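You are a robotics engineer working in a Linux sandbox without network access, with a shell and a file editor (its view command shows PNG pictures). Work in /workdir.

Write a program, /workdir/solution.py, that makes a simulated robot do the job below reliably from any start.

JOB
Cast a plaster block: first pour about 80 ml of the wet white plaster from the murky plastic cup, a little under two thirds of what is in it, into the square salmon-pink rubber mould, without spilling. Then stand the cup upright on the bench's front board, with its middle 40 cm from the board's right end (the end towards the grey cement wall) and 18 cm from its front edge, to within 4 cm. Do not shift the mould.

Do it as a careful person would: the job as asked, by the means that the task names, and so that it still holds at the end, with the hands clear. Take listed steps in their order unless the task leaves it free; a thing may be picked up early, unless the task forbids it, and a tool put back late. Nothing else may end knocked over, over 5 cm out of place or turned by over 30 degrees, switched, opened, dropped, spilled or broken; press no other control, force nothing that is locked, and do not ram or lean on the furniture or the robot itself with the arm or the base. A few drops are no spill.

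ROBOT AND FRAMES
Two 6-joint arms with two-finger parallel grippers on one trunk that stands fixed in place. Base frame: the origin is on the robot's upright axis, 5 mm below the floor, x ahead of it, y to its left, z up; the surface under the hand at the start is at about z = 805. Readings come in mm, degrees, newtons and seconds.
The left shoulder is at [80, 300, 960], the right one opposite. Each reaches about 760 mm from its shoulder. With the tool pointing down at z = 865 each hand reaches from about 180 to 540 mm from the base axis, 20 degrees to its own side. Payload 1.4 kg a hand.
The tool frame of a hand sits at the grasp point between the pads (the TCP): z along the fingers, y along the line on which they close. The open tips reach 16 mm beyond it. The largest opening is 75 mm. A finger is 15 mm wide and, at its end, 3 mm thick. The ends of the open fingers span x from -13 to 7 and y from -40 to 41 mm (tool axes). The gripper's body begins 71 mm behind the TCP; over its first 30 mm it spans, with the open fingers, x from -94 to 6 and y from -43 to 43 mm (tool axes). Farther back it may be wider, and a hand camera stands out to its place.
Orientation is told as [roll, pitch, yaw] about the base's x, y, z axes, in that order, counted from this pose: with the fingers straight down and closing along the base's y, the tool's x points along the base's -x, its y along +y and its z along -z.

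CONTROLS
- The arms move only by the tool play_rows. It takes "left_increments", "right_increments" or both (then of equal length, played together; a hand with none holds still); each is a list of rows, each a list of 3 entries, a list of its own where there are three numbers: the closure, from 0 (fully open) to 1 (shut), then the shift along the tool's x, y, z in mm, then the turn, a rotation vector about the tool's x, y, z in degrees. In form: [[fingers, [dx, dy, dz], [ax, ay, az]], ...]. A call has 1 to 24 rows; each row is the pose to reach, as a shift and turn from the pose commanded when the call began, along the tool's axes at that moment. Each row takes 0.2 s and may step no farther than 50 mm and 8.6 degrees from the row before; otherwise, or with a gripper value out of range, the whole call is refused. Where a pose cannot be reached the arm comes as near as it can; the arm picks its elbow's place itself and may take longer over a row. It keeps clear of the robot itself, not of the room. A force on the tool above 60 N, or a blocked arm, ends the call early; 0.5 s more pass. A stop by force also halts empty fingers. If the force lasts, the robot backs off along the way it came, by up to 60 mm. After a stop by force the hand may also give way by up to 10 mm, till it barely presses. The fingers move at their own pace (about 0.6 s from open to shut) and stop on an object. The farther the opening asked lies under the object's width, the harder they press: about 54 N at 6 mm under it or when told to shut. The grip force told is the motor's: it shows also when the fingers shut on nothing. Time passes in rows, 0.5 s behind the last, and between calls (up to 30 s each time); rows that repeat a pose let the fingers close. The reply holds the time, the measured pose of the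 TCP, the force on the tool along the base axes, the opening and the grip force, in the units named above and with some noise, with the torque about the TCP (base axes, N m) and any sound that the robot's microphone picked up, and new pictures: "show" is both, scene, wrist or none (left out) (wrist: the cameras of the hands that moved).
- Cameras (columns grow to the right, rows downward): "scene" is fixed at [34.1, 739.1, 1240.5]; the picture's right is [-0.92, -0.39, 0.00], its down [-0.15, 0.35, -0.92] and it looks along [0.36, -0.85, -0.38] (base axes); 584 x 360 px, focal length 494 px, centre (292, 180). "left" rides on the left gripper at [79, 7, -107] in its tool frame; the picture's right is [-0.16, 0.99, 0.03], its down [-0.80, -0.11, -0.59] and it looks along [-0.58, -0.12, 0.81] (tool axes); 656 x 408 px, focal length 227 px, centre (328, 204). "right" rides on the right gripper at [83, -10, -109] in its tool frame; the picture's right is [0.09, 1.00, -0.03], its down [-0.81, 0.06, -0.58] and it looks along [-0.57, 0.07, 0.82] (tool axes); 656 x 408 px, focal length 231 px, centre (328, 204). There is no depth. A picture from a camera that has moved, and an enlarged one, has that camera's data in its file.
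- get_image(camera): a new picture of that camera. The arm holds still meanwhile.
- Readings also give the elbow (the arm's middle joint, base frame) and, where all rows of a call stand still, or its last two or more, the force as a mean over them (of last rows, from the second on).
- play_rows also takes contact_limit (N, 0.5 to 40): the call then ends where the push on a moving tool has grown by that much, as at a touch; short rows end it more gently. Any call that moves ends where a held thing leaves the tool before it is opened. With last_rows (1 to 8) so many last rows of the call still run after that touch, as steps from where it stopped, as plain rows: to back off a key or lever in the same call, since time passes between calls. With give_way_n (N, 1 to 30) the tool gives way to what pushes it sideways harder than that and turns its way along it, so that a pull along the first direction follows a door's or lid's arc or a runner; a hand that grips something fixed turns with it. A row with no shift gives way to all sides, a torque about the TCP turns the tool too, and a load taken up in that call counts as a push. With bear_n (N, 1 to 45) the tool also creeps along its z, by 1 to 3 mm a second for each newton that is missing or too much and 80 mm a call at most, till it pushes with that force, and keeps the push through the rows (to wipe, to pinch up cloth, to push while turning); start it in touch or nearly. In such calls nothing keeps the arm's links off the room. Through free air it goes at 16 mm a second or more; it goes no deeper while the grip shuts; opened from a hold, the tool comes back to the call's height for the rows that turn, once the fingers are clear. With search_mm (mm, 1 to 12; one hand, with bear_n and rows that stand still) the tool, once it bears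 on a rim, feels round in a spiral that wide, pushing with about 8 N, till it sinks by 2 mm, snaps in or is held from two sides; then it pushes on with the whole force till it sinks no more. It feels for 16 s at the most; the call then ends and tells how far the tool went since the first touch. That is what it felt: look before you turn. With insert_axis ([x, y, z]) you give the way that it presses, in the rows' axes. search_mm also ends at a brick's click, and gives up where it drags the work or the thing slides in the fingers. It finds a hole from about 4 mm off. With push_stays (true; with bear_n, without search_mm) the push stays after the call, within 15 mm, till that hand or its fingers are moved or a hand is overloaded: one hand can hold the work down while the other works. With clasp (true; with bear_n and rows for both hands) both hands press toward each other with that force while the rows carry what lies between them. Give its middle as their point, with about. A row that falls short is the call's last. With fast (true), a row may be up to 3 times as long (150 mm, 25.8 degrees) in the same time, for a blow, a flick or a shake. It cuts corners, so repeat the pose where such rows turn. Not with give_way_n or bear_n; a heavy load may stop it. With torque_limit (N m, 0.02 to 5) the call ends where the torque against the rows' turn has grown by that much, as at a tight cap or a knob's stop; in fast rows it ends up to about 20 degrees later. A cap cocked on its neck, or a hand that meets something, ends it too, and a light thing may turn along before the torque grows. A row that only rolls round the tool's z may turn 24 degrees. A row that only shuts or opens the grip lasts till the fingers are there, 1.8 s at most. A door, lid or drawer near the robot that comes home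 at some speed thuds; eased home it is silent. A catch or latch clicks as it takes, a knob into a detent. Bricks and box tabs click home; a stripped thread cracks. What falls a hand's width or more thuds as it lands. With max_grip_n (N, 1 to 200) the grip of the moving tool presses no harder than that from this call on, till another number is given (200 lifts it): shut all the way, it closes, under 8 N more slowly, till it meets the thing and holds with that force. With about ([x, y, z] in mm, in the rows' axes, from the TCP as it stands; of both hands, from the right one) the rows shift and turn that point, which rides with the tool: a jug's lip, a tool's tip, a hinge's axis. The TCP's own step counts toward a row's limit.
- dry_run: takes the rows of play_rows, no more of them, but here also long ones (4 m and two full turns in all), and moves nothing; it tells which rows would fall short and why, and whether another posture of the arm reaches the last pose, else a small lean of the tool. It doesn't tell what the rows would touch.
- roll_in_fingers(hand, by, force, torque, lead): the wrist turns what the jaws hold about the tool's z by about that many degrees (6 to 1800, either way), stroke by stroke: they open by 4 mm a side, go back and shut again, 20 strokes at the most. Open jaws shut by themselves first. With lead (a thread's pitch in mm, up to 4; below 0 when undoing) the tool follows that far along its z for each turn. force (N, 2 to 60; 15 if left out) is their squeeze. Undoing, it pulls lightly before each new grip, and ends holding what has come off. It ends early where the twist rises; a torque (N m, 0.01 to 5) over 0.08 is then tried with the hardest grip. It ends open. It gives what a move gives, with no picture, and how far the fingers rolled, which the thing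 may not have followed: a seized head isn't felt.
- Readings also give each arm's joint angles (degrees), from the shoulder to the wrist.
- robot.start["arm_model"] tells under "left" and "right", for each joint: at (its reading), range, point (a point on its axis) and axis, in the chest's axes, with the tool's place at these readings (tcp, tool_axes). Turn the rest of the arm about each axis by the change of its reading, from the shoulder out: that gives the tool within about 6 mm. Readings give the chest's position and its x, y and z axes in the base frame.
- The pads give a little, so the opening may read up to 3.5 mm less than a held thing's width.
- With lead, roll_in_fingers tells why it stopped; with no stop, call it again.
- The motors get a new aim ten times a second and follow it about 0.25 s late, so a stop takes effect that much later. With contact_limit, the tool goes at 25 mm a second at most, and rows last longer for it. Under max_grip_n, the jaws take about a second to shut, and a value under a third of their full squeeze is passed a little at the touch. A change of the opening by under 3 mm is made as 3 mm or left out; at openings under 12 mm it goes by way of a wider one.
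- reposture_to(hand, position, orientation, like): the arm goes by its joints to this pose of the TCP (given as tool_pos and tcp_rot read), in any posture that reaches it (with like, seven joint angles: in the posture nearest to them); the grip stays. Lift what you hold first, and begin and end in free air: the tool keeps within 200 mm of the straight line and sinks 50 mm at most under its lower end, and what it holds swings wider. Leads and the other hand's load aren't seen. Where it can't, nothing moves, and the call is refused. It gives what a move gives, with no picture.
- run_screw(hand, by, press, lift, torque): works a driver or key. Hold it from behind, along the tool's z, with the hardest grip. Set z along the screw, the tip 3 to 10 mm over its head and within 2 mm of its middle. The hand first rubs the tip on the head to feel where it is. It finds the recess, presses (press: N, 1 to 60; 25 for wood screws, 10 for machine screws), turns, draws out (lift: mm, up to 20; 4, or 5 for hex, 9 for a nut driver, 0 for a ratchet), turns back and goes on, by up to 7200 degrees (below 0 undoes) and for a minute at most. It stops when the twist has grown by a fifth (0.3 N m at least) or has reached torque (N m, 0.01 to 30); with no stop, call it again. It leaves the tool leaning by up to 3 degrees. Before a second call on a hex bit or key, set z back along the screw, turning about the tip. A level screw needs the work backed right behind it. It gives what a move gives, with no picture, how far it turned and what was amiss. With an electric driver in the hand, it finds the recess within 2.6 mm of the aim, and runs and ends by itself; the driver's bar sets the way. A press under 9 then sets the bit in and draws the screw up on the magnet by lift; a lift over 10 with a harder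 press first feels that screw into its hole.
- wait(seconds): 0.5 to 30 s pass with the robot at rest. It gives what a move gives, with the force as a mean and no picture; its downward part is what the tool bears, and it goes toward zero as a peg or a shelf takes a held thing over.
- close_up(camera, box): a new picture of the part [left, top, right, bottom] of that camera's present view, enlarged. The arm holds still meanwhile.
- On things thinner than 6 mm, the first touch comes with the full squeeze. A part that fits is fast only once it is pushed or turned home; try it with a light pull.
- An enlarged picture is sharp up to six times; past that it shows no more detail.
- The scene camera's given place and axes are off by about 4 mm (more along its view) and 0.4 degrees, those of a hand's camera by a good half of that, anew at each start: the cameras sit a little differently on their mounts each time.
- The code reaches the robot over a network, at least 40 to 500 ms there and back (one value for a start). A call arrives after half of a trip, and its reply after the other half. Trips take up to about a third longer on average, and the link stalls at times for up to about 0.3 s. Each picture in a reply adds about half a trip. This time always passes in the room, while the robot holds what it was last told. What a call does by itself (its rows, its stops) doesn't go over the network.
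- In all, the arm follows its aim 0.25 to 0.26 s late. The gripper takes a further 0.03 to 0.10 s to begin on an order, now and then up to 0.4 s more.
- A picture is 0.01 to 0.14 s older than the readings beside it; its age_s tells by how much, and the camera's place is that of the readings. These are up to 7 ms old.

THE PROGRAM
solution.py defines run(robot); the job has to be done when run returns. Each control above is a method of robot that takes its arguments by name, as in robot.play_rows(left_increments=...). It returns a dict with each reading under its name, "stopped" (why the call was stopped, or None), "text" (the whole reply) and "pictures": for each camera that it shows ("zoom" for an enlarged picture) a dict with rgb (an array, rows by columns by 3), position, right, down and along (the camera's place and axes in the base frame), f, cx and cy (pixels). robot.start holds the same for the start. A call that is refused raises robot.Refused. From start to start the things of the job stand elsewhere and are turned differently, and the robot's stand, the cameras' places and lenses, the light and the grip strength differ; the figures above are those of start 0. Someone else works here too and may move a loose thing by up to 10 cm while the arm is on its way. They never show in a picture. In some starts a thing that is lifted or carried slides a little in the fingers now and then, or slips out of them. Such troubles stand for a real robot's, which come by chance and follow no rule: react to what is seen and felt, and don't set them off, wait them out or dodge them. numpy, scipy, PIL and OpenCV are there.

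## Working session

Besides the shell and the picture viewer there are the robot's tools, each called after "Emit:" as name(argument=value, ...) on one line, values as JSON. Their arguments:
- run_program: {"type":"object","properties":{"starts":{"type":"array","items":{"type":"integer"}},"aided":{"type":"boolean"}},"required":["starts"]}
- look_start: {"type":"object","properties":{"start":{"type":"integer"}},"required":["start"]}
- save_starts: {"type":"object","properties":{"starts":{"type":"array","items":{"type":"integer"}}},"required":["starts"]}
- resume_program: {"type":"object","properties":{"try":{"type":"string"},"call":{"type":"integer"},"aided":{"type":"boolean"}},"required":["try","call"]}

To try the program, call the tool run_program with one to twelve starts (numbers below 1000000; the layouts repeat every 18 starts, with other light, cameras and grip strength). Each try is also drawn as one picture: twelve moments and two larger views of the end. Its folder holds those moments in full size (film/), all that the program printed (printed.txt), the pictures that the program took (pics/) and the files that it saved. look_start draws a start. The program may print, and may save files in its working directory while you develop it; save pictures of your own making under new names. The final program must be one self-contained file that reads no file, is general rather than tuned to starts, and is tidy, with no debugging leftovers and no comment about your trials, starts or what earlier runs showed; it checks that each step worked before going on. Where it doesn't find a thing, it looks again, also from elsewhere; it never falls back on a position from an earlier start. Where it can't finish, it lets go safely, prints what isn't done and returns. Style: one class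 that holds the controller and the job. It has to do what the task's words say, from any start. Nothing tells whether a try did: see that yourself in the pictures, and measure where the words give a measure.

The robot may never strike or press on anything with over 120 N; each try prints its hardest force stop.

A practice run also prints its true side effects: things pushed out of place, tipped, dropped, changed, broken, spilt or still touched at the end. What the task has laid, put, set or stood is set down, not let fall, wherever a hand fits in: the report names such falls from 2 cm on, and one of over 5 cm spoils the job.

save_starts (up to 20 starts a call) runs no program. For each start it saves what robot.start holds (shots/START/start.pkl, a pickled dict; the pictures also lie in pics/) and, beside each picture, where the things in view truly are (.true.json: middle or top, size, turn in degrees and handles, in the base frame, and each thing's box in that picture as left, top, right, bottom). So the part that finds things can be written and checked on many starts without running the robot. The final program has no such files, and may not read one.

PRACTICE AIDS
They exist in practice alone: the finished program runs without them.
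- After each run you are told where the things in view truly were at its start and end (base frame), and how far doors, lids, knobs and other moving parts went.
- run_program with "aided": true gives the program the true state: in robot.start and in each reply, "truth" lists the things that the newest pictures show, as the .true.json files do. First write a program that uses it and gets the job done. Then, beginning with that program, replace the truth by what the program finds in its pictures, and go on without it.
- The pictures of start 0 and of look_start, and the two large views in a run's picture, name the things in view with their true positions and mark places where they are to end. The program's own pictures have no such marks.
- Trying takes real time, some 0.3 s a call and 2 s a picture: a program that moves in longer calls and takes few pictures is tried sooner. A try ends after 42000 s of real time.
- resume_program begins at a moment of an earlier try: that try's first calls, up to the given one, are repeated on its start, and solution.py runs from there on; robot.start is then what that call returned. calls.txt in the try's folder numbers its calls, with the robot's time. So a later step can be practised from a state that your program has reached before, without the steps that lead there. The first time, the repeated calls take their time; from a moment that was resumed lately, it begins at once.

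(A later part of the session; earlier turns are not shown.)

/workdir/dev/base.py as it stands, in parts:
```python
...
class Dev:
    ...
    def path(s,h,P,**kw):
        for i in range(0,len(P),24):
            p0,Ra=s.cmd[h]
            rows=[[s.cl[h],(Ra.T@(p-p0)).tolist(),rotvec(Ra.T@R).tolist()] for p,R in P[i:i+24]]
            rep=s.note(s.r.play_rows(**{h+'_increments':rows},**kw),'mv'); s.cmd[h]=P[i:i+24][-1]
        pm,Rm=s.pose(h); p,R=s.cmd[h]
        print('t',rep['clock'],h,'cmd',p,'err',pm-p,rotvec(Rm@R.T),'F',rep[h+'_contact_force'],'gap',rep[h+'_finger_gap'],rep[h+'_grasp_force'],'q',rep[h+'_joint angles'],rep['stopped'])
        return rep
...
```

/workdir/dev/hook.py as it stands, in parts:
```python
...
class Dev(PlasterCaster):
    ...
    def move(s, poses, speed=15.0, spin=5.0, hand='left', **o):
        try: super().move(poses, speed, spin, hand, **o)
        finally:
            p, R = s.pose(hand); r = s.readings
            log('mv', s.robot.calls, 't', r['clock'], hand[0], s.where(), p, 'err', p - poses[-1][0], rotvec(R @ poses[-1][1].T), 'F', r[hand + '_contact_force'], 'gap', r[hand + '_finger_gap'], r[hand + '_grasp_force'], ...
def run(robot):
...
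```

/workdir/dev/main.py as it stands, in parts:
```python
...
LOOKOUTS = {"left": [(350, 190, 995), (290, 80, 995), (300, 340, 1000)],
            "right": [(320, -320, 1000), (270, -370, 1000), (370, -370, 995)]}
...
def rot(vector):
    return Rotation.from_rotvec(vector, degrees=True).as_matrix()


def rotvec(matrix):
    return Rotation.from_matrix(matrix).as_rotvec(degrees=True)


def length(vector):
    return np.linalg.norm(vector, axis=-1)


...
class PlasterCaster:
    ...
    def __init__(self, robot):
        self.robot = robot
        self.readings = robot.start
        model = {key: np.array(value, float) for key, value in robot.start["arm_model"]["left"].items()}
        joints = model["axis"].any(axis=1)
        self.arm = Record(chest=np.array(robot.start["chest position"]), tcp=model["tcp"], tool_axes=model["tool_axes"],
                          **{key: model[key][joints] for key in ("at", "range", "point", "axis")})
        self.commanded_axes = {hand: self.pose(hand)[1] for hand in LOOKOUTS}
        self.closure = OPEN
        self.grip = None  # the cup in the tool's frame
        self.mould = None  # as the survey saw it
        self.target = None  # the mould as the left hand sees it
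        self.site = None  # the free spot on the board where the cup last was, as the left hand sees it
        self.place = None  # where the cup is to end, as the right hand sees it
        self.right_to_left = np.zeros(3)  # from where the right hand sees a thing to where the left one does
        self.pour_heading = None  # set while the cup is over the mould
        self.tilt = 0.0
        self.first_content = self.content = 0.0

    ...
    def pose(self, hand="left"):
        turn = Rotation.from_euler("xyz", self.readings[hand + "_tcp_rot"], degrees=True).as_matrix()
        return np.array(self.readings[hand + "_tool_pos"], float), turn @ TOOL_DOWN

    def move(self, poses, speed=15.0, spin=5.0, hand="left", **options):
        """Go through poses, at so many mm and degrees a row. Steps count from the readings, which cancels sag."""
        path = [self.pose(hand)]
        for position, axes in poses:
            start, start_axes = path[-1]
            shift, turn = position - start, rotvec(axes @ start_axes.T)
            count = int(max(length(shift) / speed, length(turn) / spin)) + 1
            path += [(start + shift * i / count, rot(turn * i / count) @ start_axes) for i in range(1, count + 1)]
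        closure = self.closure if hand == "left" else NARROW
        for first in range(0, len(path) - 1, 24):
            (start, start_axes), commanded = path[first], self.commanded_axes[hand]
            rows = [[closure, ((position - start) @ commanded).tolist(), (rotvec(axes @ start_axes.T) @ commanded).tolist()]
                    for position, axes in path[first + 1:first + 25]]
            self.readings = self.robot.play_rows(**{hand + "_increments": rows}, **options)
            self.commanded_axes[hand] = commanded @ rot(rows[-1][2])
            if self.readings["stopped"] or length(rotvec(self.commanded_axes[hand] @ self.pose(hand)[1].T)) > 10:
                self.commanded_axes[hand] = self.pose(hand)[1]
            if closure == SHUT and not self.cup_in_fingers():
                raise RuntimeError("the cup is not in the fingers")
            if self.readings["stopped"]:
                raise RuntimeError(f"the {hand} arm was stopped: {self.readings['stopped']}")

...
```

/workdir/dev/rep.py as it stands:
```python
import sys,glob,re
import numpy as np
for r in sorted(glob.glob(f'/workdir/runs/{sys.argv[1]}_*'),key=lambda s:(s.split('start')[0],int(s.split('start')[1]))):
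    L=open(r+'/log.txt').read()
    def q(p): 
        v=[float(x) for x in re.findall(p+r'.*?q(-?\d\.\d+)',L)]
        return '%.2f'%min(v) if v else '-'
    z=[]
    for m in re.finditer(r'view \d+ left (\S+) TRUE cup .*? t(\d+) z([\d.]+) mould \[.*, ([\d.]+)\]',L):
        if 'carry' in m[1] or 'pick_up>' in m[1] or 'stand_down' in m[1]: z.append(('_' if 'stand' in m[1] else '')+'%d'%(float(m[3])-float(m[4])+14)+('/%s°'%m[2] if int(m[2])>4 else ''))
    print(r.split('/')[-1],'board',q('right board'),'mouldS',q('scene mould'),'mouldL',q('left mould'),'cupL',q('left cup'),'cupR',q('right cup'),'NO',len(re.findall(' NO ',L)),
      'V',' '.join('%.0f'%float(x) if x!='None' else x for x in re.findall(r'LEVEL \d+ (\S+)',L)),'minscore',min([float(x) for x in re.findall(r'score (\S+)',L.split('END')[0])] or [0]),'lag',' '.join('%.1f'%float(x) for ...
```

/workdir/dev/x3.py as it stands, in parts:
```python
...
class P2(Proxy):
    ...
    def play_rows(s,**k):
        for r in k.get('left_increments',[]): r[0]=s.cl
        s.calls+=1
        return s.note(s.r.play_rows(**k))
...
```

View /tmp/m.png

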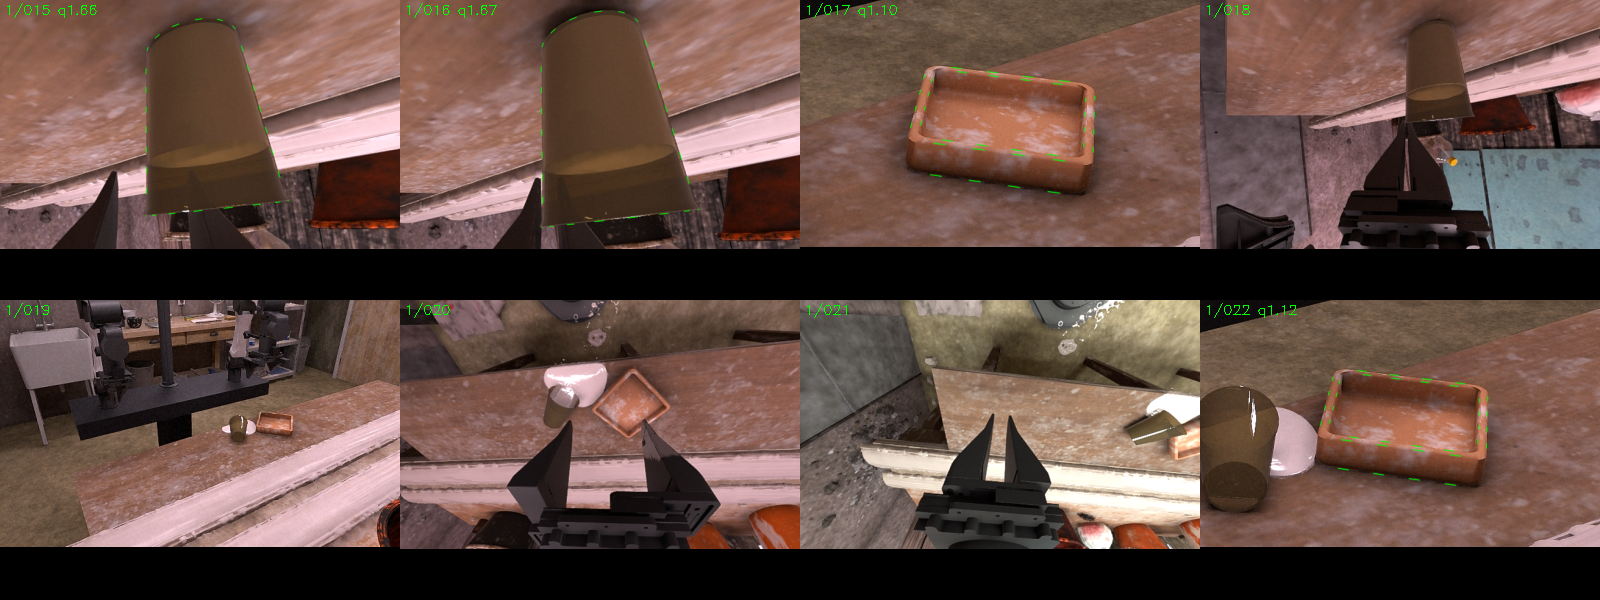

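```bash
cd /workdir && for r in runs/01[67]_*; do echo $r; grep -B3 -h 'stand_down>set_fingers' $r/log.txt | grep -v '^--' | sed -e 's/mould.*//' | cut -c1-190 | awk 'NR%4!=1' ; done | sed -e 's/^mv [0-9]* t [0-9.]* l //' -e 's/put_in_place>//' | cut -c1-150; head -50 runs/017_start1/calls.txt | tail -12 | cut -c1-250
```

```text
runs/016_start0
stand_down [381.4   6.  879.4] err [ 2.6 -2.3  3.8] [-0.6 -0.6 -0. ] F [1.2, -0.6, 1.5] gap 8.1 5.8 tilt 0.0
 view 18 left stand_down TRUE cup [402.0, 21.0, 848.0] t1 z804.0 
stand_down>set_fingers>set_fingers [382.7   4.9 880.4] err [ 1.3 -1.1  1. ] [-0.3 -0.5  0. ] F [0.2, -0.5, 0.8] gap 37.2 0.0 tilt 0.0
stand_down [389.4  -0.3 878.8] err [ 2.2 -1.1  3.7] [-0.5 -0.6  0. ] F [-0.8, 0.2, 0.8] gap 6.8 12.0 tilt 0.0
 view 37 left stand_down TRUE cup [406.0, 17.0, 848.0] t1 z804.0 
stand_down>set_fingers>set_fingers [391.4  -2.1 880.7] err [ 2.  -1.8  1.9] [-0.4 -0.6 -0.1] F [-1.0, -0.6, 2.2] gap 37.8 0.0 tilt 0.0
stand_down [394.3  -4.9 880. ] err [ 1.6 -1.5  4.3] [-0.4 -0.6 -0.1] F [-0.8, -0.2, 2.0] gap 6.5 37.0 tilt 0.0
 view 56 left stand_down TRUE cup [411.0, 13.0, 848.0] t1 z804.0 
stand_down>set_fingers>set_fingers [396.2  -6.6 882.2] err [ 1.9 -1.7  2.2] [-0.4 -0.7 -0.1] F [-0.7, -0.7, 2.2] gap 37.5 0.0 tilt 0.0
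runs/016_start1
stand_down [420.1 -58.5 868.8] err [ 1.1 -1.1  4.2] [-0.4 -0.5  0.1] F [0.6, 0.2, 1.2] gap 8.5 34.7 tilt 0.0
 view 30 left stand_down TRUE cup [441.0, -41.0, 838.0] t2 z794.0 
stand_down>set_fingers>set_fingers [422.9 -60.6 871.1] err [ 2.8 -2.1  2.3] [-0.7 -0.7 -0. ] F [0.4, 0.2, 2.2] gap 37.5 0.1 tilt 0.0
runs/016_start2
stand_down [406.6 -68.1 870.5] err [ 1.7 -2.   3.9] [-0.6 -0.6  0. ] F [-1.6, 1.0, 1.9] gap 6.8 38.0 tilt 0.0
 view 18 left stand_down TRUE cup [425.0, -54.0, 841.0] t3 z796.0 
stand_down>set_fingers>set_fingers [408.5 -70.1 872.9] err [ 1.9 -2.   2.4] [-0.6 -0.6  0. ] F [-0.7, 0.7, 0.9] gap 37.8 0.1 tilt 0.0
stand_down [410.1 -71.1 871.2] err [ 1.6 -1.4  3.7] [-0.6 -0.6  0. ] F [-1.0, -1.4, 0.9] gap 6.3 27.6 tilt 0.0
 view 37 left stand_down TRUE cup [430.0, -59.0, 841.0] t3 z796.0 
stand_down>set_fingers>set_fingers [412.4 -73.7 874. ] err [ 2.3 -2.6  2.8] [-0.7 -0.6 -0.1] F [-0.4, 0.0, 0.6] gap 37.2 0.1 tilt 0.0
runs/016_start4
stand_down [408.  -54.3 888.6] err [ 2.4 -1.3  4.4] [-0.6 -0.6  0.1] F [-2.0, 0.4, 1.3] gap 10.0 27.8 tilt 0.0
 view 18 left stand_down TRUE cup [429.0, -30.0, 852.0] t1 z808.0 
stand_down>set_fingers>set_fingers [411.3 -57.2 892.9] err [ 3.3 -2.9  4.3] [-1. -1.  0.] F [0.0, -0.6, 1.5] gap 37.2 0.0 tilt 0.0
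stand_down [404.6 -53.4 903.6] err [ 1.7 -1.6  3.5] [-0.4 -0.4 -0. ] F [-0.2, -0.6, 1.6] gap 5.2 8.1 tilt 0.0
 view 38 left stand_down TRUE cup [434.0, -32.0, 852.0] t0 z809.0 
stand_down>set_fingers>set_fingers [407.4 -56.3 907.1] err [ 2.8 -2.9  3.5] [-0.7 -1.1 -0. ] F [-0.5, 0.9, 1.8] gap 37.2 0.1 tilt 0.0
stand_down [416.1 -59.4 888.8] err [ 1.9 -1.6  4.1] [-0.7 -0.7  0. ] F [-0.2, -1.3, 1.1] gap 8.6 36.7 tilt 0.0
 view 57 left stand_down TRUE cup [438.0, -36.0, 852.0] t1 z809.0 
stand_down>set_fingers>set_fingers [416.8 -60.4 889.8] err [ 0.7 -1.   1. ] [-0.2 -0.2 -0. ] F [-3.0, 0.2, 0.7] gap 37.6 0.0 tilt 0.0
runs/016_start6
stand_down [460.3  23.1 880. ] err [ 1.2 -1.4  3.9] [-0.3 -0.6  0.1] F [0.7, 0.5, 0.2] gap 7.8 8.0 tilt 0.0
 view 33 left stand_down TRUE cup [481.0, 40.0, 852.0] t2 z808.0 
stand_down>set_fingers>set_fingers [463.9  22.2 881.9] err [ 3.6 -0.9  1.9] [-0.4 -1.   0.1] F [0.0, 1.0, 0.8] gap 37.7 0.0 tilt 0.0
stand_down [474.7  15.7 879.2] err [ 1.4 -0.9  4.3] [-0.3 -0.5  0. ] F [0.8, -0.4, 3.7] gap 7.8 32.9 tilt 0.0
 view 53 left stand_down TRUE cup [491.0, 36.0, 852.0] t2 z808.0 
stand_down>set_fingers>set_fingers [475.6  14.8 879.9] err [ 0.9 -0.9  0.7] [-0.2 -0.3 -0. ] F [0.4, 1.5, 1.2] gap 37.7 0.1 tilt 0.0
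runs/016_start8
stand_down [478.2 -80.6 882.7] err [ 0.6 -0.9  3.4] [-0.3 -0.3 -0. ] F [-1.3, 0.1, 2.9] gap 6.0 5.2 tilt 0.0
 view 18 left stand_down TRUE cup [505.0, -58.0, 838.0] t4 z793.0 
stand_down>set_fingers>set_fingers [481.3 -83.  885.6] err [ 3.1 -2.4  2.9] [-0.7 -0.7  0. ] F [-2.1, 1.5, 0.9] gap 37.9 0.0 tilt 0.0
stand_down [483.9 -89.8 880.8] err [ 1.9 -1.7  3.7] [-0.4 -0.5  0. ] F [-0.8, 1.1, 1.1] gap 6.3 7.8 tilt 0.0
 view 37 left stand_down TRUE cup [509.0, -67.0, 838.0] t3 z793.0 
stand_down>set_fingers>set_fingers [485.5 -91.3 882.5] err [ 1.6 -1.5  1.7] [-0.5 -0.5 -0. ] F [-0.6, 0.6, 1.0] gap 37.2 0.2 tilt 0.0
stand_down [486.1 -98.2 879.2] err [ 1.4 -1.3  4.1] [-0.5 -0.5  0. ] F [0.0, 0.2, 2.1] gap 6.8 29.5 tilt 0.0
 view 56 left stand_down TRUE cup [510.0, -73.0, 837.0] t2 z793.0 
stand_down>set_fingers>set_fingers [487.7 -99.9 880.7] err [ 1.6 -1.7  1.5] [-0.5 -0.5 -0.1] F [-1.7, 0.8, 1.5] gap 37.7 0.0 tilt 0.0
runs/017_start1
let_go>stand_down [439.6  14.9 883.9] err [ 2.  -1.2  3.5] [-0.5 -0.7  0.1] F [-4.3, 0.2, 14.4] gap 2.2 35.0 tilt 0.0
 view 18 left let_go>stand_down TRUE cup [462.0, 35.0, 838.0] t3 z794.0 
let_go>stand_down>set_fingers [411.3  49.8 827.6] err [-28.3  34.9 -56.3] [9.4 8.4 1. ] F [-1.7, 0.4, 3.8] gap 37.4 0.5 tilt 0.0
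runs/017_start11
stand_down [ 459.6 -116.8  860.8] err [ 1.2 -0.9  3.5] [-0.2 -0.3  0.1] F [-0.8, 2.2, 3.9] gap 6.4 45.8 tilt 0.0
 view 36 left stand_down TRUE cup [475.0, -105.0, 838.0] t2 z794.0 
stand_down>set_fingers [ 459.2 -116.2  856.3] err [-0.4  0.6 -4.5] [ 0.3  0.3 -0.1] F [-0.3, -0.1, 2.4] gap 37.4 0.0 tilt 0.0
runs/017_start12
stand_down [ 418.6 -135.2  876.8] err [ 0.9 -0.9  3.8] [-0.3 -0.3 -0. ] F [3.5, -6.8, 6.8] gap 4.8 32.7 tilt 0.0
 view 31 left stand_down TRUE cup [438.0, -116.0, 835.0] t1 z791.0 
stand_down>set_fingers [ 417.6 -133.5  872. ] err [-1.   1.7 -4.8] [0.1 0.1 0.1] F [1.0, -0.2, 2.1] gap 37.7 0.0 tilt 0.0
runs/017_start13
stand_down [ 484.5 -131.4  868.4] err [ 1.2 -1.5  4.1] [-0.4 -0.5  0. ] F [5.0, -6.3, 7.4] gap 5.8 45.7 tilt 0.0
 view 36 left stand_down TRUE cup [500.0, -117.0, 839.0] t2 z794.0 
stand_down>set_fingers [ 483.  -130.3  859. ] err [-1.5  1.1 -9.4] [-0.1  0.1 -0.2] F [-1.6, 2.3, 2.6] gap 37.7 0.1 tilt 0.0
runs/017_start14
stand_down [449.2 -99.7 883.3] err [0.5 0.3 3.7] [-0.  -0.1  0.1] F [0.4, -1.4, 7.2] gap 7.4 39.9 tilt 0.0
 view 33 left stand_down TRUE cup [461.0, -79.0, 853.0] t3 z807.0 
stand_down>set_fingers [ 446.5 -103.5  883.6] err [-2.7 -3.8  0.3] [-0.4  0.3 -0.7] F [-0.9, -0.6, 5.3] gap 37.4 0.1 tilt 0.0
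runs/017_start15
stand_down [500.7 -98.9 875.5] err [ 0.4 -0.4  3.8] [-0.2 -0.2  0.1] F [-0.3, -0.4, 5.9] gap 7.6 37.0 tilt 0.0
 view 32 left stand_down TRUE cup [520.0, -72.0, 839.0] t3 z794.0 
stand_down>set_fingers [499.8 -97.9 870. ] err [-0.9  1.  -5.5] [ 0.3  0.3 -0.1] F [-0.2, 0.1, 1.8] gap 37.4 0.1 tilt 0.0
runs/017_start16
let_go>stand_down [417.6  37.8 888.6] err [ 2.3 -2.1  3.8] [-0.5 -0.5 -0. ] F [-0.2, 0.2, 1.3] gap 2.4 31.9 tilt 0.0
 view 24 left let_go>stand_down TRUE cup [437.0, 61.0, 845.0] t2 z801.0 
let_go>stand_down>set_fingers [420.4  35.6 891.6] err [ 2.8 -2.2  3. ] [-0.7 -0.9 -0. ] F [0.6, -0.7, 1.5] gap 37.4 0.1 tilt 0.0
let_go>stand_down [422.5  39.8 886.1] err [ 2.2 -2.3  3.8] [-0.6 -0.7 -0.1] F [-0.3, 0.2, 1.8] gap 4.4 34.6 tilt 0.0
 view 46 left let_go>stand_down TRUE cup [442.0, 62.0, 845.0] t2 z801.0 
let_go>stand_down>set_fingers [425.4  39.2 888.4] err [ 2.9 -0.6  2.3] [-0.  -1.   0.1] F [-1.0, -0.2, 0.9] gap 37.4 0.0 tilt 0.0
stand_down [491.2 -93.4 876. ] err [ 0.1 -0.8  3.2] [-0.2 -0.3 -0. ] F [-2.6, 1.8, 5.4] gap 5.5 32.8 tilt 0.0
 view 81 left stand_down TRUE cup [510.0, -75.0, 845.0] t2 z801.0 
stand_down>set_fingers [490.3 -92.2 868.3] err [-0.9  1.2 -7.7] [0.5 0.6 0. ] F [1.7, -0.6, 3.2] gap 37.4 0.2 tilt 0.0
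runs/017_start17
let_go>stand_down [370.5  32.9 883.3] err [ 3.  -2.7  3.3] [-0.7 -0.7  0.1] F [-0.7, -0.4, 2.7] gap 4.3 31.8 tilt 0.0
 view 35 left let_go>stand_down TRUE cup [390.0, 56.0, 841.0] t2 z797.0 
let_go>stand_down>set_fingers [370.5  33.2 883. ] err [ 0.   0.3 -0.3] [ 0.1 -0.1  0.2] F [-0.5, 0.5, 1.5] gap 37.4 0.1 tilt 0.0
stand_down [492.8 -96.7 876.1] err [ 0.  -0.   3.5] [ 0.2 -0.2  0.1] F [0.7, -1.3, 7.3] gap 5.4 28.4 tilt 0.0
 view 71 left stand_down TRUE cup [512.0, -78.0, 841.0] t3 z796.0 
stand_down>set_fingers [491.1 -95.8 868.2] err [-1.7  0.9 -7.9] [0.5 0.3 0. ] F [0.2, 0.2, 3.3] gap 37.4 0.1 tilt 0.0
runs/017_start6
let_go>stand_down [418.6 160.3 895.2] err [ 2.1 -1.   3.3] [-0.3 -0.7  0. ] F [-0.9, 0.4, 5.1] gap 2.7 45.9 tilt 0.0
 view 20 left let_go>stand_down TRUE cup [431.0, 189.0, 851.0] t0 z808.0 
let_go>stand_down>set_fingers [415.6 161.8 888.5] err [-3.   1.5 -6.7] [ 0.3  0.9 -0. ] F [0.2, 0.6, 2.8] gap 37.7 0.1 tilt 0.0
stand_down [447.2 -63.8 882. ] err [ 0.4 -0.   3.8] [-0.  -0.1  0.1] F [-0.8, 0.4, 7.9] gap 6.1 36.6 tilt 0.0
 view 70 left stand_down TRUE cup [468.0, -47.0, 852.0] t3 z807.0 
stand_down>set_fingers [445.9 -63.4 876.1] err [-1.3  0.4 -5.9] [ 0.3  0.4 -0.2] F [-0.6, 0.3, 3.2] gap 37.1 0.0 tilt 0.0
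runs/017_start7
stand_down [ 461.  -185.   893.5] err [0.4 0.2 3.4] [-0.1 -0.1 -0. ] F [1.1, -1.3, 1.1] gap 5.4 31.4 tilt 0.0
 view 36 left stand_down TRUE cup [465.0, -161.0, 838.0] t1 z795.0 
stand_down>set_fingers [ 459.5 -185.2  881.9] err [ -1.5  -0.2 -11.6] [0.6 0.4 0.2] F [2.3, -4.4, -0.3] gap 37.5 0.0 tilt 0.0
stand_down [ 469.6 -194.1  891.5] err [ 0.9 -1.3  4. ] [-0.5 -0.4 -0. ] F [-2.4, 2.6, 2.8] gap 9.0 37.5 tilt 0.0
 view 61 left stand_down TRUE cup [501.0, -158.0, 839.0] t2 z794.0 
stand_down>set_fingers [ 469.7 -193.6  888.8] err [ 0.1  0.5 -2.7] [ 0.3  0.1 -0. ] F [-3.4, 4.8, 1.5] gap 37.2 0.0 tilt 0.0
39 36.6 s close_up
40 36.9 s get_image
41 37.1 s close_up
42 39.3 s play_rows
43 40.7 s play_rows
44 41.8 s play_rows
45 42.8 s play_rows
46 43.9 s play_rows
47 45.0 s play_rows
48 45.8 s play_rows
49 46.6 s play_rows
50 47.5 s play_rows
```

```bash
cd /workdir/dev && cp main.py main_v3.py && python3 - <<'E'
s=open('main.py').read()
s=s.replace('''        self.commanded_axes = {hand: self.pose(hand)[1] for hand in LOOKOUTS}
''','''        self.aims = {hand: self.pose(hand) for hand in LOOKOUTS}  # the poses last commanded
''')
s=s.replace('''            (start, start_axes), commanded = path[first], self.commanded_axes[hand]
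            rows = [[closure, ((position - start) @ commanded).tolist(), (rotvec(axes @ start_axes.T) @ commanded).tolist()]
                    for position, axes in path[first + 1:first + 25]]
            self.readings = self.robot.play_rows(**{hand + "_increments": rows}, **options)
            self.commanded_axes[hand] = commanded @ rot(rows[-1][2])
            if self.readings["stopped"] or length(rotvec(self.commanded_axes[hand] @ self.pose(hand)[1].T)) > 10:
                self.commanded_axes[hand] = self.pose(hand)[1]
''','''            (start, start_axes), (aim, aim_axes) = path[first], self.aims[hand]
            rows = [[closure, ((position - start) @ aim_axes).tolist(), (rotvec(axes @ start_axes.T) @ aim_axes).tolist()]
                    for position, axes in path[first + 1:first + 25]]
            self.readings = self.robot.play_rows(**{hand + "_increments": rows}, **options)
            self.aims[hand] = aim + aim_axes @ rows[-1][1], aim_axes @ rot(rows[-1][2])
            if self.readings["stopped"]:
                self.aims[hand] = self.pose(hand)
''')
open('main.py','w').write(s)
h=open('hook.py').read()
h=h.replace("'F', r[hand","'lead', s.aims[hand][0] - p, rotvec(s.aims[hand][1] @ R.T), 'F', r[hand")
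open('hook.py','w').write(h)
E
cat main.py hook.py > ../solution.py; grep -h 'TEXT' ../runs/*/log.txt | cut -c1-200 | sed -e 's/TEXT [0-9]* //' -e 's/clock.*//' -e 's/row [0-9]*/row N/' | sort | uniq -c
```

```text
     10 None 
     18 stopped in row N (left hand): the held thing left the tool; the commanded pose is now the measured one 
```

Emit:
run_program(starts=[7,16,13,3,9,10], aided=true)

```text
start 7: the program ran to its end; ended at 164 s after 132 calls; force stops 0; side effects: none; picture: runs/018_start7/film.png
truly, at the start (base frame, mm): murky plastic cup middle [415.0, -101.0, 838.0], turned -157.0 degrees; square block mould middle [464.0, 239.0, 809.0], turned -175.0 degrees; right of the front board top [462.0, -279.0, 795.0], turned -90.0 degrees; front cornice mould middle [662.0, 376.0, 811.0], turned -90.0 degrees; back cornice mould middle [822.0, 376.0, 811.0], turned -90.0 degrees
truly, at the end (base frame, mm): murky plastic cup middle [499.0, -157.0, 838.0], turned -153.0 degrees; square block mould middle [464.0, 239.0, 809.0], turned -175.0 degrees; right of the front board top [462.0, -279.0, 795.0], turned -90.0 degrees; front cornice mould middle [662.0, 376.0, 811.0], turned -90.0 degrees
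Poured 79 ml; the cup stands at its place.

start 16: the program ran to its end; ended at 126 s after 118 calls; force stops 0; side effects: none; picture: runs/018_start16/film.png
truly, at the start (base frame, mm): murky plastic cup middle [428.0, 2.0, 844.0], turned -101.0 degrees; square block mould middle [446.0, 214.0, 816.0], turned 151.0 degrees; right of the front board top [464.0, -195.0, 802.0], turned -85.0 degrees; front cornice mould middle [606.0, 474.0, 818.0], turned -85.0 degrees; back cornice mould middle [766.0, 488.0, 818.0], turned -85.0 degrees
truly, at the end (base frame, mm): murky plastic cup middle [507.0, -73.0, 844.0], turned -92.0 degrees; square block mould middle [446.0, 214.0, 816.0], turned 151.0 degrees; right of the front board top [464.0, -195.0, 802.0], turned -85.0 degrees; front cornice mould middle [606.0, 474.0, 818.0], turned -85.0 degrees
Poured 79 ml; the cup stands at its place.

start 13: the program ran to its end; ended at 107 s after 118 calls; force stops 0; side effects: none; picture: runs/018_start13/film.png
truly, at the start (base frame, mm): murky plastic cup middle [398.0, -75.0, 838.0], turned -30.0 degrees; square block mould middle [447.0, 176.0, 809.0], turned 26.0 degrees; right of the front board top [467.0, -247.0, 795.0], turned -84.0 degrees
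truly, at the end (base frame, mm): murky plastic cup middle [497.0, -106.0, 838.0], turned -21.0 degrees; square block mould middle [447.0, 176.0, 809.0], turned 26.0 degrees; right of the front board top [467.0, -247.0, 795.0], turned -84.0 degrees; front cornice mould middle [604.0, 423.0, 811.0], turned -84.0 degrees
Poured 79 ml; the cup stands at its place.

start 3: the program ran to its end; ended at 241 s after 188 calls; force stops 0; side effects: none; picture: runs/018_start3/film.png
truly, at the start (base frame, mm): murky plastic cup middle [362.0, 24.0, 840.0], turned 12.0 degrees; square block mould middle [493.0, 315.0, 812.0], turned -96.0 degrees; right of the front board top [413.0, -226.0, 798.0], turned -93.0 degrees; front cornice mould middle [648.0, 417.0, 814.0], turned -93.0 degrees; back cornice mould middle [807.0, 409.0, 814.0], turned -93.0 degrees
truly, at the end (base frame, mm): murky plastic cup middle [463.0, -105.0, 840.0], turned -14.0 degrees; square block mould middle [493.0, 315.0, 812.0], turned -96.0 degrees; right of the front board top [413.0, -226.0, 798.0], turned -93.0 degrees; front cornice mould middle [648.0, 417.0, 814.0], turned -93.0 degrees
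Starting afresh: the cup has slid in the fingers.
Poured 77 ml; the cup stands at its place.

start 9: the program ran to its end; ended at 144 s after 124 calls; force stops 0; side effects: none; picture: runs/018_start9/film.png
truly, at the start (base frame, mm): murky plastic cup middle [464.0, 72.0, 840.0], turned 66.0 degrees; square block mould middle [456.0, 324.0, 811.0], turned 10.0 degrees; right of the front board top [461.0, -196.0, 797.0], turned -88.0 degrees
truly, at the end (base frame, mm): murky plastic cup middle [499.0, -66.0, 840.0], turned 52.0 degrees; square block mould middle [456.0, 324.0, 811.0], turned 10.0 degrees; right of the front board top [461.0, -196.0, 797.0], turned -88.0 degrees; front cornice mould middle [635.0, 465.0, 813.0], turned -88.0 degrees
Poured 80 ml; the cup stands at its place.

start 10: the program ran to its end; ended at 145 s after 120 calls; force stops 0; side effects: none; picture: runs/018_start10/film.png
truly, at the start (base frame, mm): murky plastic cup middle [404.0, 30.0, 850.0], turned 58.0 degrees; square block mould middle [346.0, 181.0, 822.0], turned -125.0 degrees; right of the front board top [403.0, -223.0, 808.0], turned -89.0 degrees; front cornice mould middle [592.0, 435.0, 824.0], turned -89.0 degrees; back cornice mould middle [752.0, 438.0, 824.0], turned -89.0 degrees
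truly, at the end (base frame, mm): murky plastic cup middle [448.0, -99.0, 850.0], turned 50.0 degrees; square block mould middle [346.0, 181.0, 822.0], turned -125.0 degrees; right of the front board top [403.0, -223.0, 808.0], turned -89.0 degrees; front cornice mould middle [592.0, 435.0, 824.0], turned -89.0 degrees
Poured 77 ml; the cup stands at its place.
```

```bash
cd /workdir/dev && python3 rep.py 018; for s in 7 16; do echo == $s; grep '^mv' ../runs/018_start$s/log.txt | sed -e 's/^mv [0-9]* t [0-9.]* //' -e 's/put_in_place>//' -e 's/pour>go_over_mould>//' -e 's/  */ /g' -e 's/\[ /[/g' -e 's/>settle//' | cut -c1-175 | awk -v s=$s '(s==7 || /stand_down|withdraw/)'; done
```

```text
018_start3 board 2.02 mouldS 0.88 mouldL 1.12 cupL 1.70 cupR 1.50 NO 0 V 123 123 123 124 73 46 49 48 minscore 2.57 lag 5.3 5.5 
      z 0 12 0 9 11 _-1 0 10 7 10 8 10 -2 _-1
018_start7 board 2.00 mouldS 1.05 mouldL 1.17 cupL 1.38 cupR 1.46 NO 0 V 124 123 60 44 47 46 minscore 2.48 lag 2.0 2.0 
      z 0 7 12 14 16 15 15 14 14 15 14 13 _0
018_start9 board 1.65 mouldS 1.04 mouldL 1.04 cupL 1.51 cupR 1.52 NO 0 V 124 129 66 46 49 48 minscore 2.54 lag 3.3 3.3 
      z 0 11 14 13 9 11 11 14 11 11 _0
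018_start10 board 1.99 mouldS 0.97 mouldL 1.22 cupL 1.64 cupR 1.65 NO 0 V 123 123 69 46 49 48 minscore 2.33 lag 4.8 5.5 
      z 0 7 14 8 11 10 _-1
018_start13 board 1.80 mouldS 0.96 mouldL 1.12 cupL 1.42 cupR 1.65 NO 0 V 124 123 77 45 47 47 minscore 2.59 lag 5.6 6.0 
      z 0 11 12 10 7 15 12 _0
018_start16 board 1.66 mouldS 0.98 mouldL 1.23 cupL 1.32 cupR 1.60 NO 1 V 124 124 77 45 48 48 minscore 2.39 lag 6.6 6.1 
      z 0 0 11 10 10 9 11 8 _-1
== 7
r find_place>go_to_lookout [322.4 -319.7 998.7] err [2.4 0.3 -1.3] [-0.2 -0.1 -0.2] lead [-2.4 -0.3 1.3] [0.2 0.1 0.2] F [5.8, 1.2, 2.5] gap 14.4 0.0 tilt 0.0
l sight_mould>find>go_to_lookout [350.6 189.4 990.9] err [0.6 -0.6 -4.1] [-0.2 0.4 -0.4] lead [-0.6 0.4 4.1] [0.2 -0.4 0.4] F [-2.5, 1.3, -3.4] gap 75.0 0.0 tilt 0.0
l sight_mould [407. 233. 927.9] err [-1. -1.3 2.6] [-0.3 0.3 0.2] lead [0.4 1.7 1.5] [0.3 -0.7 0.2] F [7.5, -1.7, 2.6] gap 75.0 0.0 tilt 0.0
l pick_up>find>go_to_lookout [349.2 193.7 997.6] err [-0.8 3.7 2.6] [0.5 -1.2 0.1] lead [1.2 -2. -1.1] [-0.2 0.5 -0. ] F [-7.6, 2.3, -4.3] gap 75.0 0.0 tilt 0.0
l pick_up [355.5 -76.2 939.8] err [2.1 -1.9 5.1] [-0.1 0.4 0.2] lead [-0.9 -0.1 -6.2] [0.4 -0. -0.3] F [-2.4, 3.1, 2.2] gap 38.1 0.0 tilt 0.0
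l pick_up [378.4 -133.8 924. ] err [-2.6 3.9 -5.6] [1.1 0. -0.7] lead [1.6 -4. -0.6] [-0.7 -0. 0.4] F [-3.1, 4.7, 0.5] gap 38.1 0.1 tilt 0.0
l pick_up [381.6 -138.3 929.7] err [0.6 -0.6 0.1] [-0.2 -0.1 0. ] lead [1. -3.4 -0.7] [-0.5 0. 0.4] F [-2.4, 5.4, -0.8] gap 38.1 0.0 tilt 0.0
l pick_up [382. -144.1 896.6] err [2.2 -3.9 6.8] [-0.7 -0.5 0.2] lead [-1.2 0.5 -7.5] [0.2 0.5 0.2] F [0.4, -0.2, 2.7] gap 38.1 0.1 tilt 0.0
l pick_up [380.1 -140. 889.3] err [0.3 0.2 -0.5] [-0.1 0. 0.1] lead [-1.5 0.3 -7. ] [0.4 0.5 0. ] F [0.8, -0.2, 2.5] gap 38.1 0.1 tilt 0.0
l pick_up [378.2 -138.4 885.7] err [1. -2.4 -3.9] [-0. -0.2 0.1] lead [-2.5 2.6 -3.1] [0.4 0.7 -0.1] F [4.5, -7.3, -0.6] gap 38.1 0.1 tilt 0.0
l pick_up [376.8 -135.9 886.1] err [-0.4 0.1 -3.5] [0.1 0.2 -0.1] lead [-2.1 2.5 0.5] [0.2 0.5 -0. ] F [1.7, -3.8, -2.4] gap 38.1 0.1 tilt 0.0
l pick_up [375.8 -135.2 886.5] err [-1.4 0.8 -3.1] [0.3 0.3 -0.1] lead [-0.7 1.7 3.6] [-0.1 0.2 0.1] F [2.8, -2.8, -0.6] gap 38.1 0.0 tilt 0.0
l pick_up [376.8 -134.4 886.7] err [-0.4 1.6 -2.9] [0.4 0.4 -0. ] lead [-0.3 0.1 6.5] [-0.5 -0.2 0.1] F [2.0, -3.1, -3.0] gap 38.1 0.0 tilt 0.0
l pick_up [375.6 -135.1 888. ] err [-1.6 0.9 -1.6] [0.3 0.3 -0.1] lead [1.3 -0.9 8.1] [-0.8 -0.5 0.2] F [1.7, -2.1, -0.7] gap 38.1 0.0 tilt 0.0
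l pick_up [376.4 -134.6 887.7] err [-0.8 1.4 -1.9] [0.4 0.2 0. ] lead [2.1 -2.3 10. ] [-1.3 -0.7 0.2] F [0.9, -1.2, -1.8] gap 38.1 0.1 tilt 0.0
l pick_up>set_fingers [378.1 -135.9 892.6] err [1.7 -1.3 4.9] [-0.6 -0.5 0.3] lead [0.4 -1. 5.1] [-0.6 -0.2 -0.1] F [-0.2, 0.9, 0.1] gap 8.1 42.0 tilt 0.0
l pick_up>hover [373.9 -131.6 892.9] err [-0.7 0.7 -10. ] [0.9 0.8 0. ] lead [1.1 -1.7 15.2] [-1.5 -1. -0.1] F [1.2, -4.4, -2.2] gap 7.8 41.7 tilt 0.0
l pick_up>hover [371.8 -128. 896.3] err [-2.8 4.3 -6.6] [1.3 1. 0.1] lead [3.9 -5.9 21.8] [-2.8 -2. -0.2] F [2.0, -3.0, -3.0] gap 7.8 41.3 tilt 0.0
l pick_up>hover [371.8 -129.5 898.3] err [-2.8 2.8 -4.6] [0.8 0.9 -0.3] lead [6.8 -8.7 26.4] [-3.6 -2.9 0.1] F [1.4, -1.2, -3.8] gap 7.8 41.1 tilt 0.0
l pick_up>hover [373.6 -132.1 902.1] err [-1. 0.2 -0.8] [0.1 0.1 -0.2] lead [7.8 -8.9 27.3] [-3.7 -3.1 0.3] F [0.0, -0.8, -5.1] gap 7.8 40.8 tilt 0.0
l carry>hover [392. -87. 911.8] err [2.2 -4.6 7.3] [-1.1 -0.5 0.2] lead [5.6 -4.3 20. ] [-2.4 -2.7 0. ] F [3.2, -5.0, -2.6] gap 7.8 40.2 tilt 0.0
l carry>hover [388.1 -82.1 904.3] err [-1.7 0.3 -0.2] [-0.2 0.2 0.1] lead [7.3 -4.6 20.2] [-2.3 -2.9 -0.1] F [-1.5, 1.1, -2.7] gap 7.8 40.2 tilt 0.0
l carry>hover [400.9 -31.5 904.8] err [-1.2 -0.5 0.4] [0.2 -0.2 -0.4] lead [8.5 -4.2 19.8] [-2.2 -2.8 0.2] F [3.4, -4.0, -3.0] gap 7.8 40.8 tilt 0.0
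l carry>hover [414.7 18.1 906. ] err [0.3 -1.4 1.6] [0.3 -0.2 -0.3] lead [8.2 -2.8 18.2] [-2.2 -2.9 0.5] F [2.4, -3.1, -2.6] gap 7.8 40.3 tilt 0.0
l carry>hover [428.3 70.9 905.6] err [1. 0.1 1.5] [-0. -0.3 0.1] lead [7.3 -2.9 16.7] [-1.8 -2.8 0.4] F [-1.2, 0.8, -3.3] gap 7.8 41.1 tilt 0.0
l hover [423. 74.3 936.3] err [-1.6 0.5 -3.9] [0.2 0.3 0.3] lead [8.9 -3.4 20.6] [-2. -3.1 0.2] F [-0.1, -0.3, -5.9] gap 7.8 40.8 tilt 0.0
l settle [458.8 172.2 951.1] err [1.1 -4.8 9.7] [0.5 -1.5 -0.6] lead [7.7 1.4 10.9] [-0.4 -2.1 0.9] F [-6.5, 2.8, -3.2] gap 7.8 40.8 tilt 0.0
l settle [459.8 177.9 946.6] err [2.1 0.9 5.2] [-0. -0.7 0.4] lead [5.6 0.5 5.7] [-0.3 -1.4 0.5] F [-1.3, 1.1, -1.3] gap 7.8 40.3 tilt 0.0
l pour>tip [454.8 182.6 945.1] err [-2.1 2.4 -9.8] [1.1 1.7 0.8] lead [7.7 -1.8 15.5] [-1.3 -2.7 0.3] F [-4.3, 0.1, -5.9] gap 7.8 40.6 tilt 26.0
l pour>tip [456.2 184.8 956. ] err [-1.1 0.8 0.4] [0. 0.6 1. ] lead [8.8 -2.7 15.1] [-1.4 -3.2 -0.2] F [-1.1, -0.8, -0.4] gap 7.8 40.7 tilt 36.4
l pour>tip [467.2 195.5 956.1] err [5.5 -0.7 8. ] [-0.2 -1.7 1.4] lead [3.3 -2. 7.1] [-1.4 -1.3 -0.5] F [0.5, 0.2, 0.5] gap 7.8 40.4 tilt 56.1
l pour>tip [462.9 201. 942.7] err [-1. -0.6 -0.3] [0.1 -0.2 0.1] lead [4.3 -1.4 7.4] [-1.5 -1.1 -0.3] F [-3.2, -0.6, -1.8] gap 7.5 39.6 tilt 63.1
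l pour>tip [459.7 179. 956.1] err [3.7 -0.7 0.8] [-1.2 0.4 -0.8] lead [0.6 -0.7 6.5] [-0.1 -1.1 -0.3] F [2.6, -1.1, -0.6] gap 7.5 38.8 tilt 26.0
l pour>tip [461. 199.3 948.7] err [-1.6 1. 2. ] [1. -0.5 0.7] lead [2.3 -1.6 4.5] [-1.1 -0.7 -0.4] F [-1.7, 0.0, 0.9] gap 7.5 38.4 tilt 58.7
l pour>tip [465.3 204.6 938.7] err [-0.2 -0.8 -0.9] [-0.2 -0.1 0.2] lead [2.5 -0.9 5.4] [-1. -0.6 -0.4] F [-1.7, -0.3, 0.5] gap 7.5 38.6 tilt 67.4
l pour>tip [458.1 180. 955.5] err [2. 0.1 0.4] [-0.9 0.9 -0.5] lead [0.5 -1.1 4.9] [0. -1.1 -0.4] F [3.7, 0.6, -2.2] gap 6.6 50.6 tilt 26.0
l leave_mould>tip [453.8 174.8 946.6] err [-2.1 -1. 5. ] [-0.2 -0.1 -0.8] lead [2.6 -0. 0.1] [0.3 -0.7 0. ] F [2.1, -1.0, 1.3] gap 6.6 50.3 tilt 0.0
l leave_mould>hover [453.3 74.3 934.6] err [-3.2 4. -5.7] [0.2 0.6 0.3] lead [5.8 -4.1 5.9] [-0.3 -1.3 -0.4] F [-5.8, 4.2, -0.9] gap 6.6 49.8 tilt 0.0
l hover [462.7 64.9 911. ] err [3. -2.6 6.4] [-0.1 -0.4 -0. ] lead [2.8 -1.4 -0.6] [-0.2 -1. -0.3] F [-0.7, 0.4, 2.0] gap 6.6 50.1 tilt 0.0
l hover [459.3 67.3 903.8] err [-0.4 -0.2 -0.8] [-0. -0.3 -0. ] lead [3.2 -1.2 0.2] [-0.2 -0.7 -0.3] F [-0.6, 0.2, 1.0] gap 6.6 50.2 tilt 0.0
l carry>hover [460.2 19.7 902.4] err [0.2 2.9 -2.3] [-0.1 -0.1 0.2] lead [3. -4.1 2.5] [-0.1 -0.5 -0.5] F [-6.1, 5.8, -0.4] gap 6.6 49.9 tilt 0.0
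l carry>hover [459.7 -33.7 904. ] err [-0.2 -0.4 -0.3] [-0.1 0.3 -0.4] lead [3.1 -3.7 2.8] [-0.1 -0.8 -0.1] F [-4.9, 5.3, -1.3] gap 6.6 50.2 tilt 0.0
l carry>hover [460.8 -86.1 904.7] err [0.1 -1.4 0.5] [0.1 -0.3 -0.1] lead [3.1 -2.3 2.3] [-0.3 -0.5 -0.1] F [-4.8, 4.7, -0.7] gap 6.6 50.2 tilt 0.0
l carry>hover [463.8 -134.5 904.2] err [1.8 1.3 -0.2] [-0.2 -0.1 0.2] lead [1.3 -3.6 2.5] [-0.1 -0.3 -0.3] F [-4.6, 5.7, -1.4] gap 6.6 49.9 tilt 0.0
l carry>hover [463.6 -187. 904.8] err [0.7 0.1 1. ] [-0.1 0.2 -0. ] lead [0.6 -3.7 1.5] [0. -0.6 -0.2] F [-5.8, 7.0, -2.1] gap 6.6 50.4 tilt 0.0
l stand_down>hover [462.4 -187.5 904.3] err [-0.5 -1. -0.4] [0.3 0.1 0.1] lead [1.1 -2.7 1.9] [-0.3 -0.6 -0.4] F [-4.6, 6.9, -0.9] gap 6.6 49.9 tilt 0.0
l stand_down [461.6 -187.9 900.7] err [-1. 0. 0.4] [0.2 0.2 -0.1] lead [2.1 -2.7 1.5] [-0.5 -0.8 -0.3] F [-3.1, 4.2, -1.0] gap 6.6 50.3 tilt 0.0
l stand_down [461.7 -187.8 897.7] err [-0.1 0.5 1. ] [0.2 0.1 -0. ] lead [2.3 -3.2 0.6] [-0.7 -0.9 -0.3] F [-1.4, 3.2, -0.3] gap 6.6 50.1 tilt 0.0
l stand_down [462.8 -189.5 897.6] err [0.9 -1.3 3.9] [-0.4 -0.3 -0. ] lead [1.4 -1.9 -3.3] [-0.3 -0.6 -0.3] F [3.2, -2.8, 1.7] gap 6.6 50.2 tilt 0.0
l stand_down [462.6 -189.9 892.6] err [-0.4 0. -1. ] [0.2 0.1 0. ] lead [1.8 -1.9 -2.3] [-0.4 -0.8 -0.3] F [-0.3, -1.3, 0.3] gap 6.6 50.5 tilt 0.0
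l stand_down [463.9 -191.1 891.8] err [1.1 -0.8 3.2] [-0.4 -0.3 -0.1] lead [0.8 -1.2 -5.4] [-0. -0.5 -0.2] F [-0.7, 0.0, 1.3] gap 6.6 50.2 tilt 0.0
l stand_down [465.2 -193. 892.1] err [1.1 -1.5 4.3] [-0.6 -0.6 0.1] lead [-0.3 0.3 -9.7] [0.6 0.1 -0.2] F [1.5, -1.6, 1.9] gap 6.6 50.1 tilt 0.0
l stand_down>set_fingers [465.5 -192.5 888.9] err [0.3 0.5 -3.2] [-0. -0.2 -0.1] lead [-0.6 -0.2 -6.5] [0.6 0.3 -0.1] F [-0.3, 1.5, 0.8] gap 37.5 0.1 tilt 0.0
l withdraw [465.4 -191.9 938.8] err [-0.1 0.6 -15.1] [1. 0.8 -0.1] lead [-0.5 -0.8 8.6] [-0.5 -0.5 0. ] F [-0.3, 2.4, -1.9] gap 37.5 0.1 tilt 0.0
l withdraw>go_to_lookout [351.8 188.5 1001.1] err [1.8 -1.5 6.1] [0.5 -0.7 -0.1] lead [-2.3 0.7 2.5] [-0.4 -0. 0.1] F [5.7, -2.3, 1.1] gap 74.7 0.0 tilt 0.0
== 16
l stand_down>hover [485.7 -86.6 882.5] err [0.7 0.1 1. ] [0.1 0.3 -0.1] lead [2.1 -4.4 1.4] [-0.3 -1.1 -0.2] F [3.1, -3.5, -0.7] gap 6.6 36.9 tilt 0.0
l stand_down [487.2 -88.4 883.1] err [1.6 -2. 4.6] [-0.4 -0.5 -0. ] lead [0.6 -2.4 -3.2] [0. -0.6 -0.2] F [0.1, -1.1, 1.6] gap 6.6 36.4 tilt 0.0
l stand_down [486.1 -87.7 878.7] err [-1. 0.5 -0.4] [0.2 0.2 0. ] lead [1.6 -2.9 -2.8] [-0.2 -0.8 -0.2] F [1.4, 0.1, 1.2] gap 6.6 36.5 tilt 0.0
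l stand_down [486.7 -88.2 875.3] err [0.7 -0.7 0.6] [-0.1 -0.1 -0. ] lead [0.9 -2.2 -3.4] [-0.1 -0.8 -0.2] F [0.0, 0.0, 0.4] gap 6.6 36.6 tilt 0.0
l stand_down [487.4 -88.7 872.2] err [0.8 -0.7 0.9] [-0.2 -0.2 0. ] lead [0.2 -1.6 -4.3] [0.1 -0.5 -0.2] F [0.8, 0.2, 1.3] gap 6.6 36.7 tilt 0.0
l stand_down [488.7 -90.3 872.5] err [1.4 -1.8 4.3] [-0.4 -0.3 -0. ] lead [-1.2 0.2 -8.6] [0.5 -0.2 -0.2] F [-0.2, 0.4, 1.7] gap 6.6 36.8 tilt 0.0
l stand_down [491.2 -92.1 872.8] err [2.6 -2. 4.3] [-0.6 -0.8 0. ] lead [-3.8 2.2 -12.9] [1.1 0.6 -0.2] F [4.2, -4.2, 3.7] gap 6.6 36.1 tilt 0.0
l stand_down [491.8 -93.2 872.4] err [0.7 -1.3 3.6] [-0.2 -0.3 -0. ] lead [-4.4 3.5 -16.5] [1.3 0.8 -0.2] F [1.2, 0.2, 3.2] gap 6.6 36.2 tilt 0.0
l stand_down [493.3 -94.2 872.5] err [1.6 -1.2 4.1] [-0.3 -0.7 0.1] lead [-6. 4.6 -20.6] [1.5 1.6 -0.3] F [-0.8, -0.4, 4.8] gap 6.6 36.7 tilt 0.0
l stand_down [493.4 -94.2 872.3] err [0.2 -0.2 3.8] [0. -0.1 -0. ] lead [-6.2 4.8 -24.4] [1.5 1.6 -0.3] F [1.3, -3.2, 6.5] gap 6.6 36.0 tilt 0.0
l stand_down>set_fingers [491.3 -92.7 864.6] err [-2.1 1.5 -7.7] [-0. 0.1 -0.3] lead [-4.1 3.3 -16.7] [1.5 1.6 -0. ] F [-0.6, 1.3, 3.6] gap 37.6 0.1 tilt 0.0
l withdraw [486.5 -87.5 899.7] err [-4.8 5.2 -29.9] [2.3 2.2 0. ] lead [0.7 -1.9 13.2] [-0.8 -0.6 -0.1] F [-2.8, 2.9, -3.4] gap 37.6 0.1 tilt 0.0
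l withdraw>go_to_lookout [352.7 188.2 1005.1] err [2.7 -1.8 10.1] [0.2 -0.9 -0.1] lead [-2. -0.1 3.1] [-0.3 -0.1 0.3] F [0.0, -1.5, -0.7] gap 74.6 0.1 tilt 0.0
```

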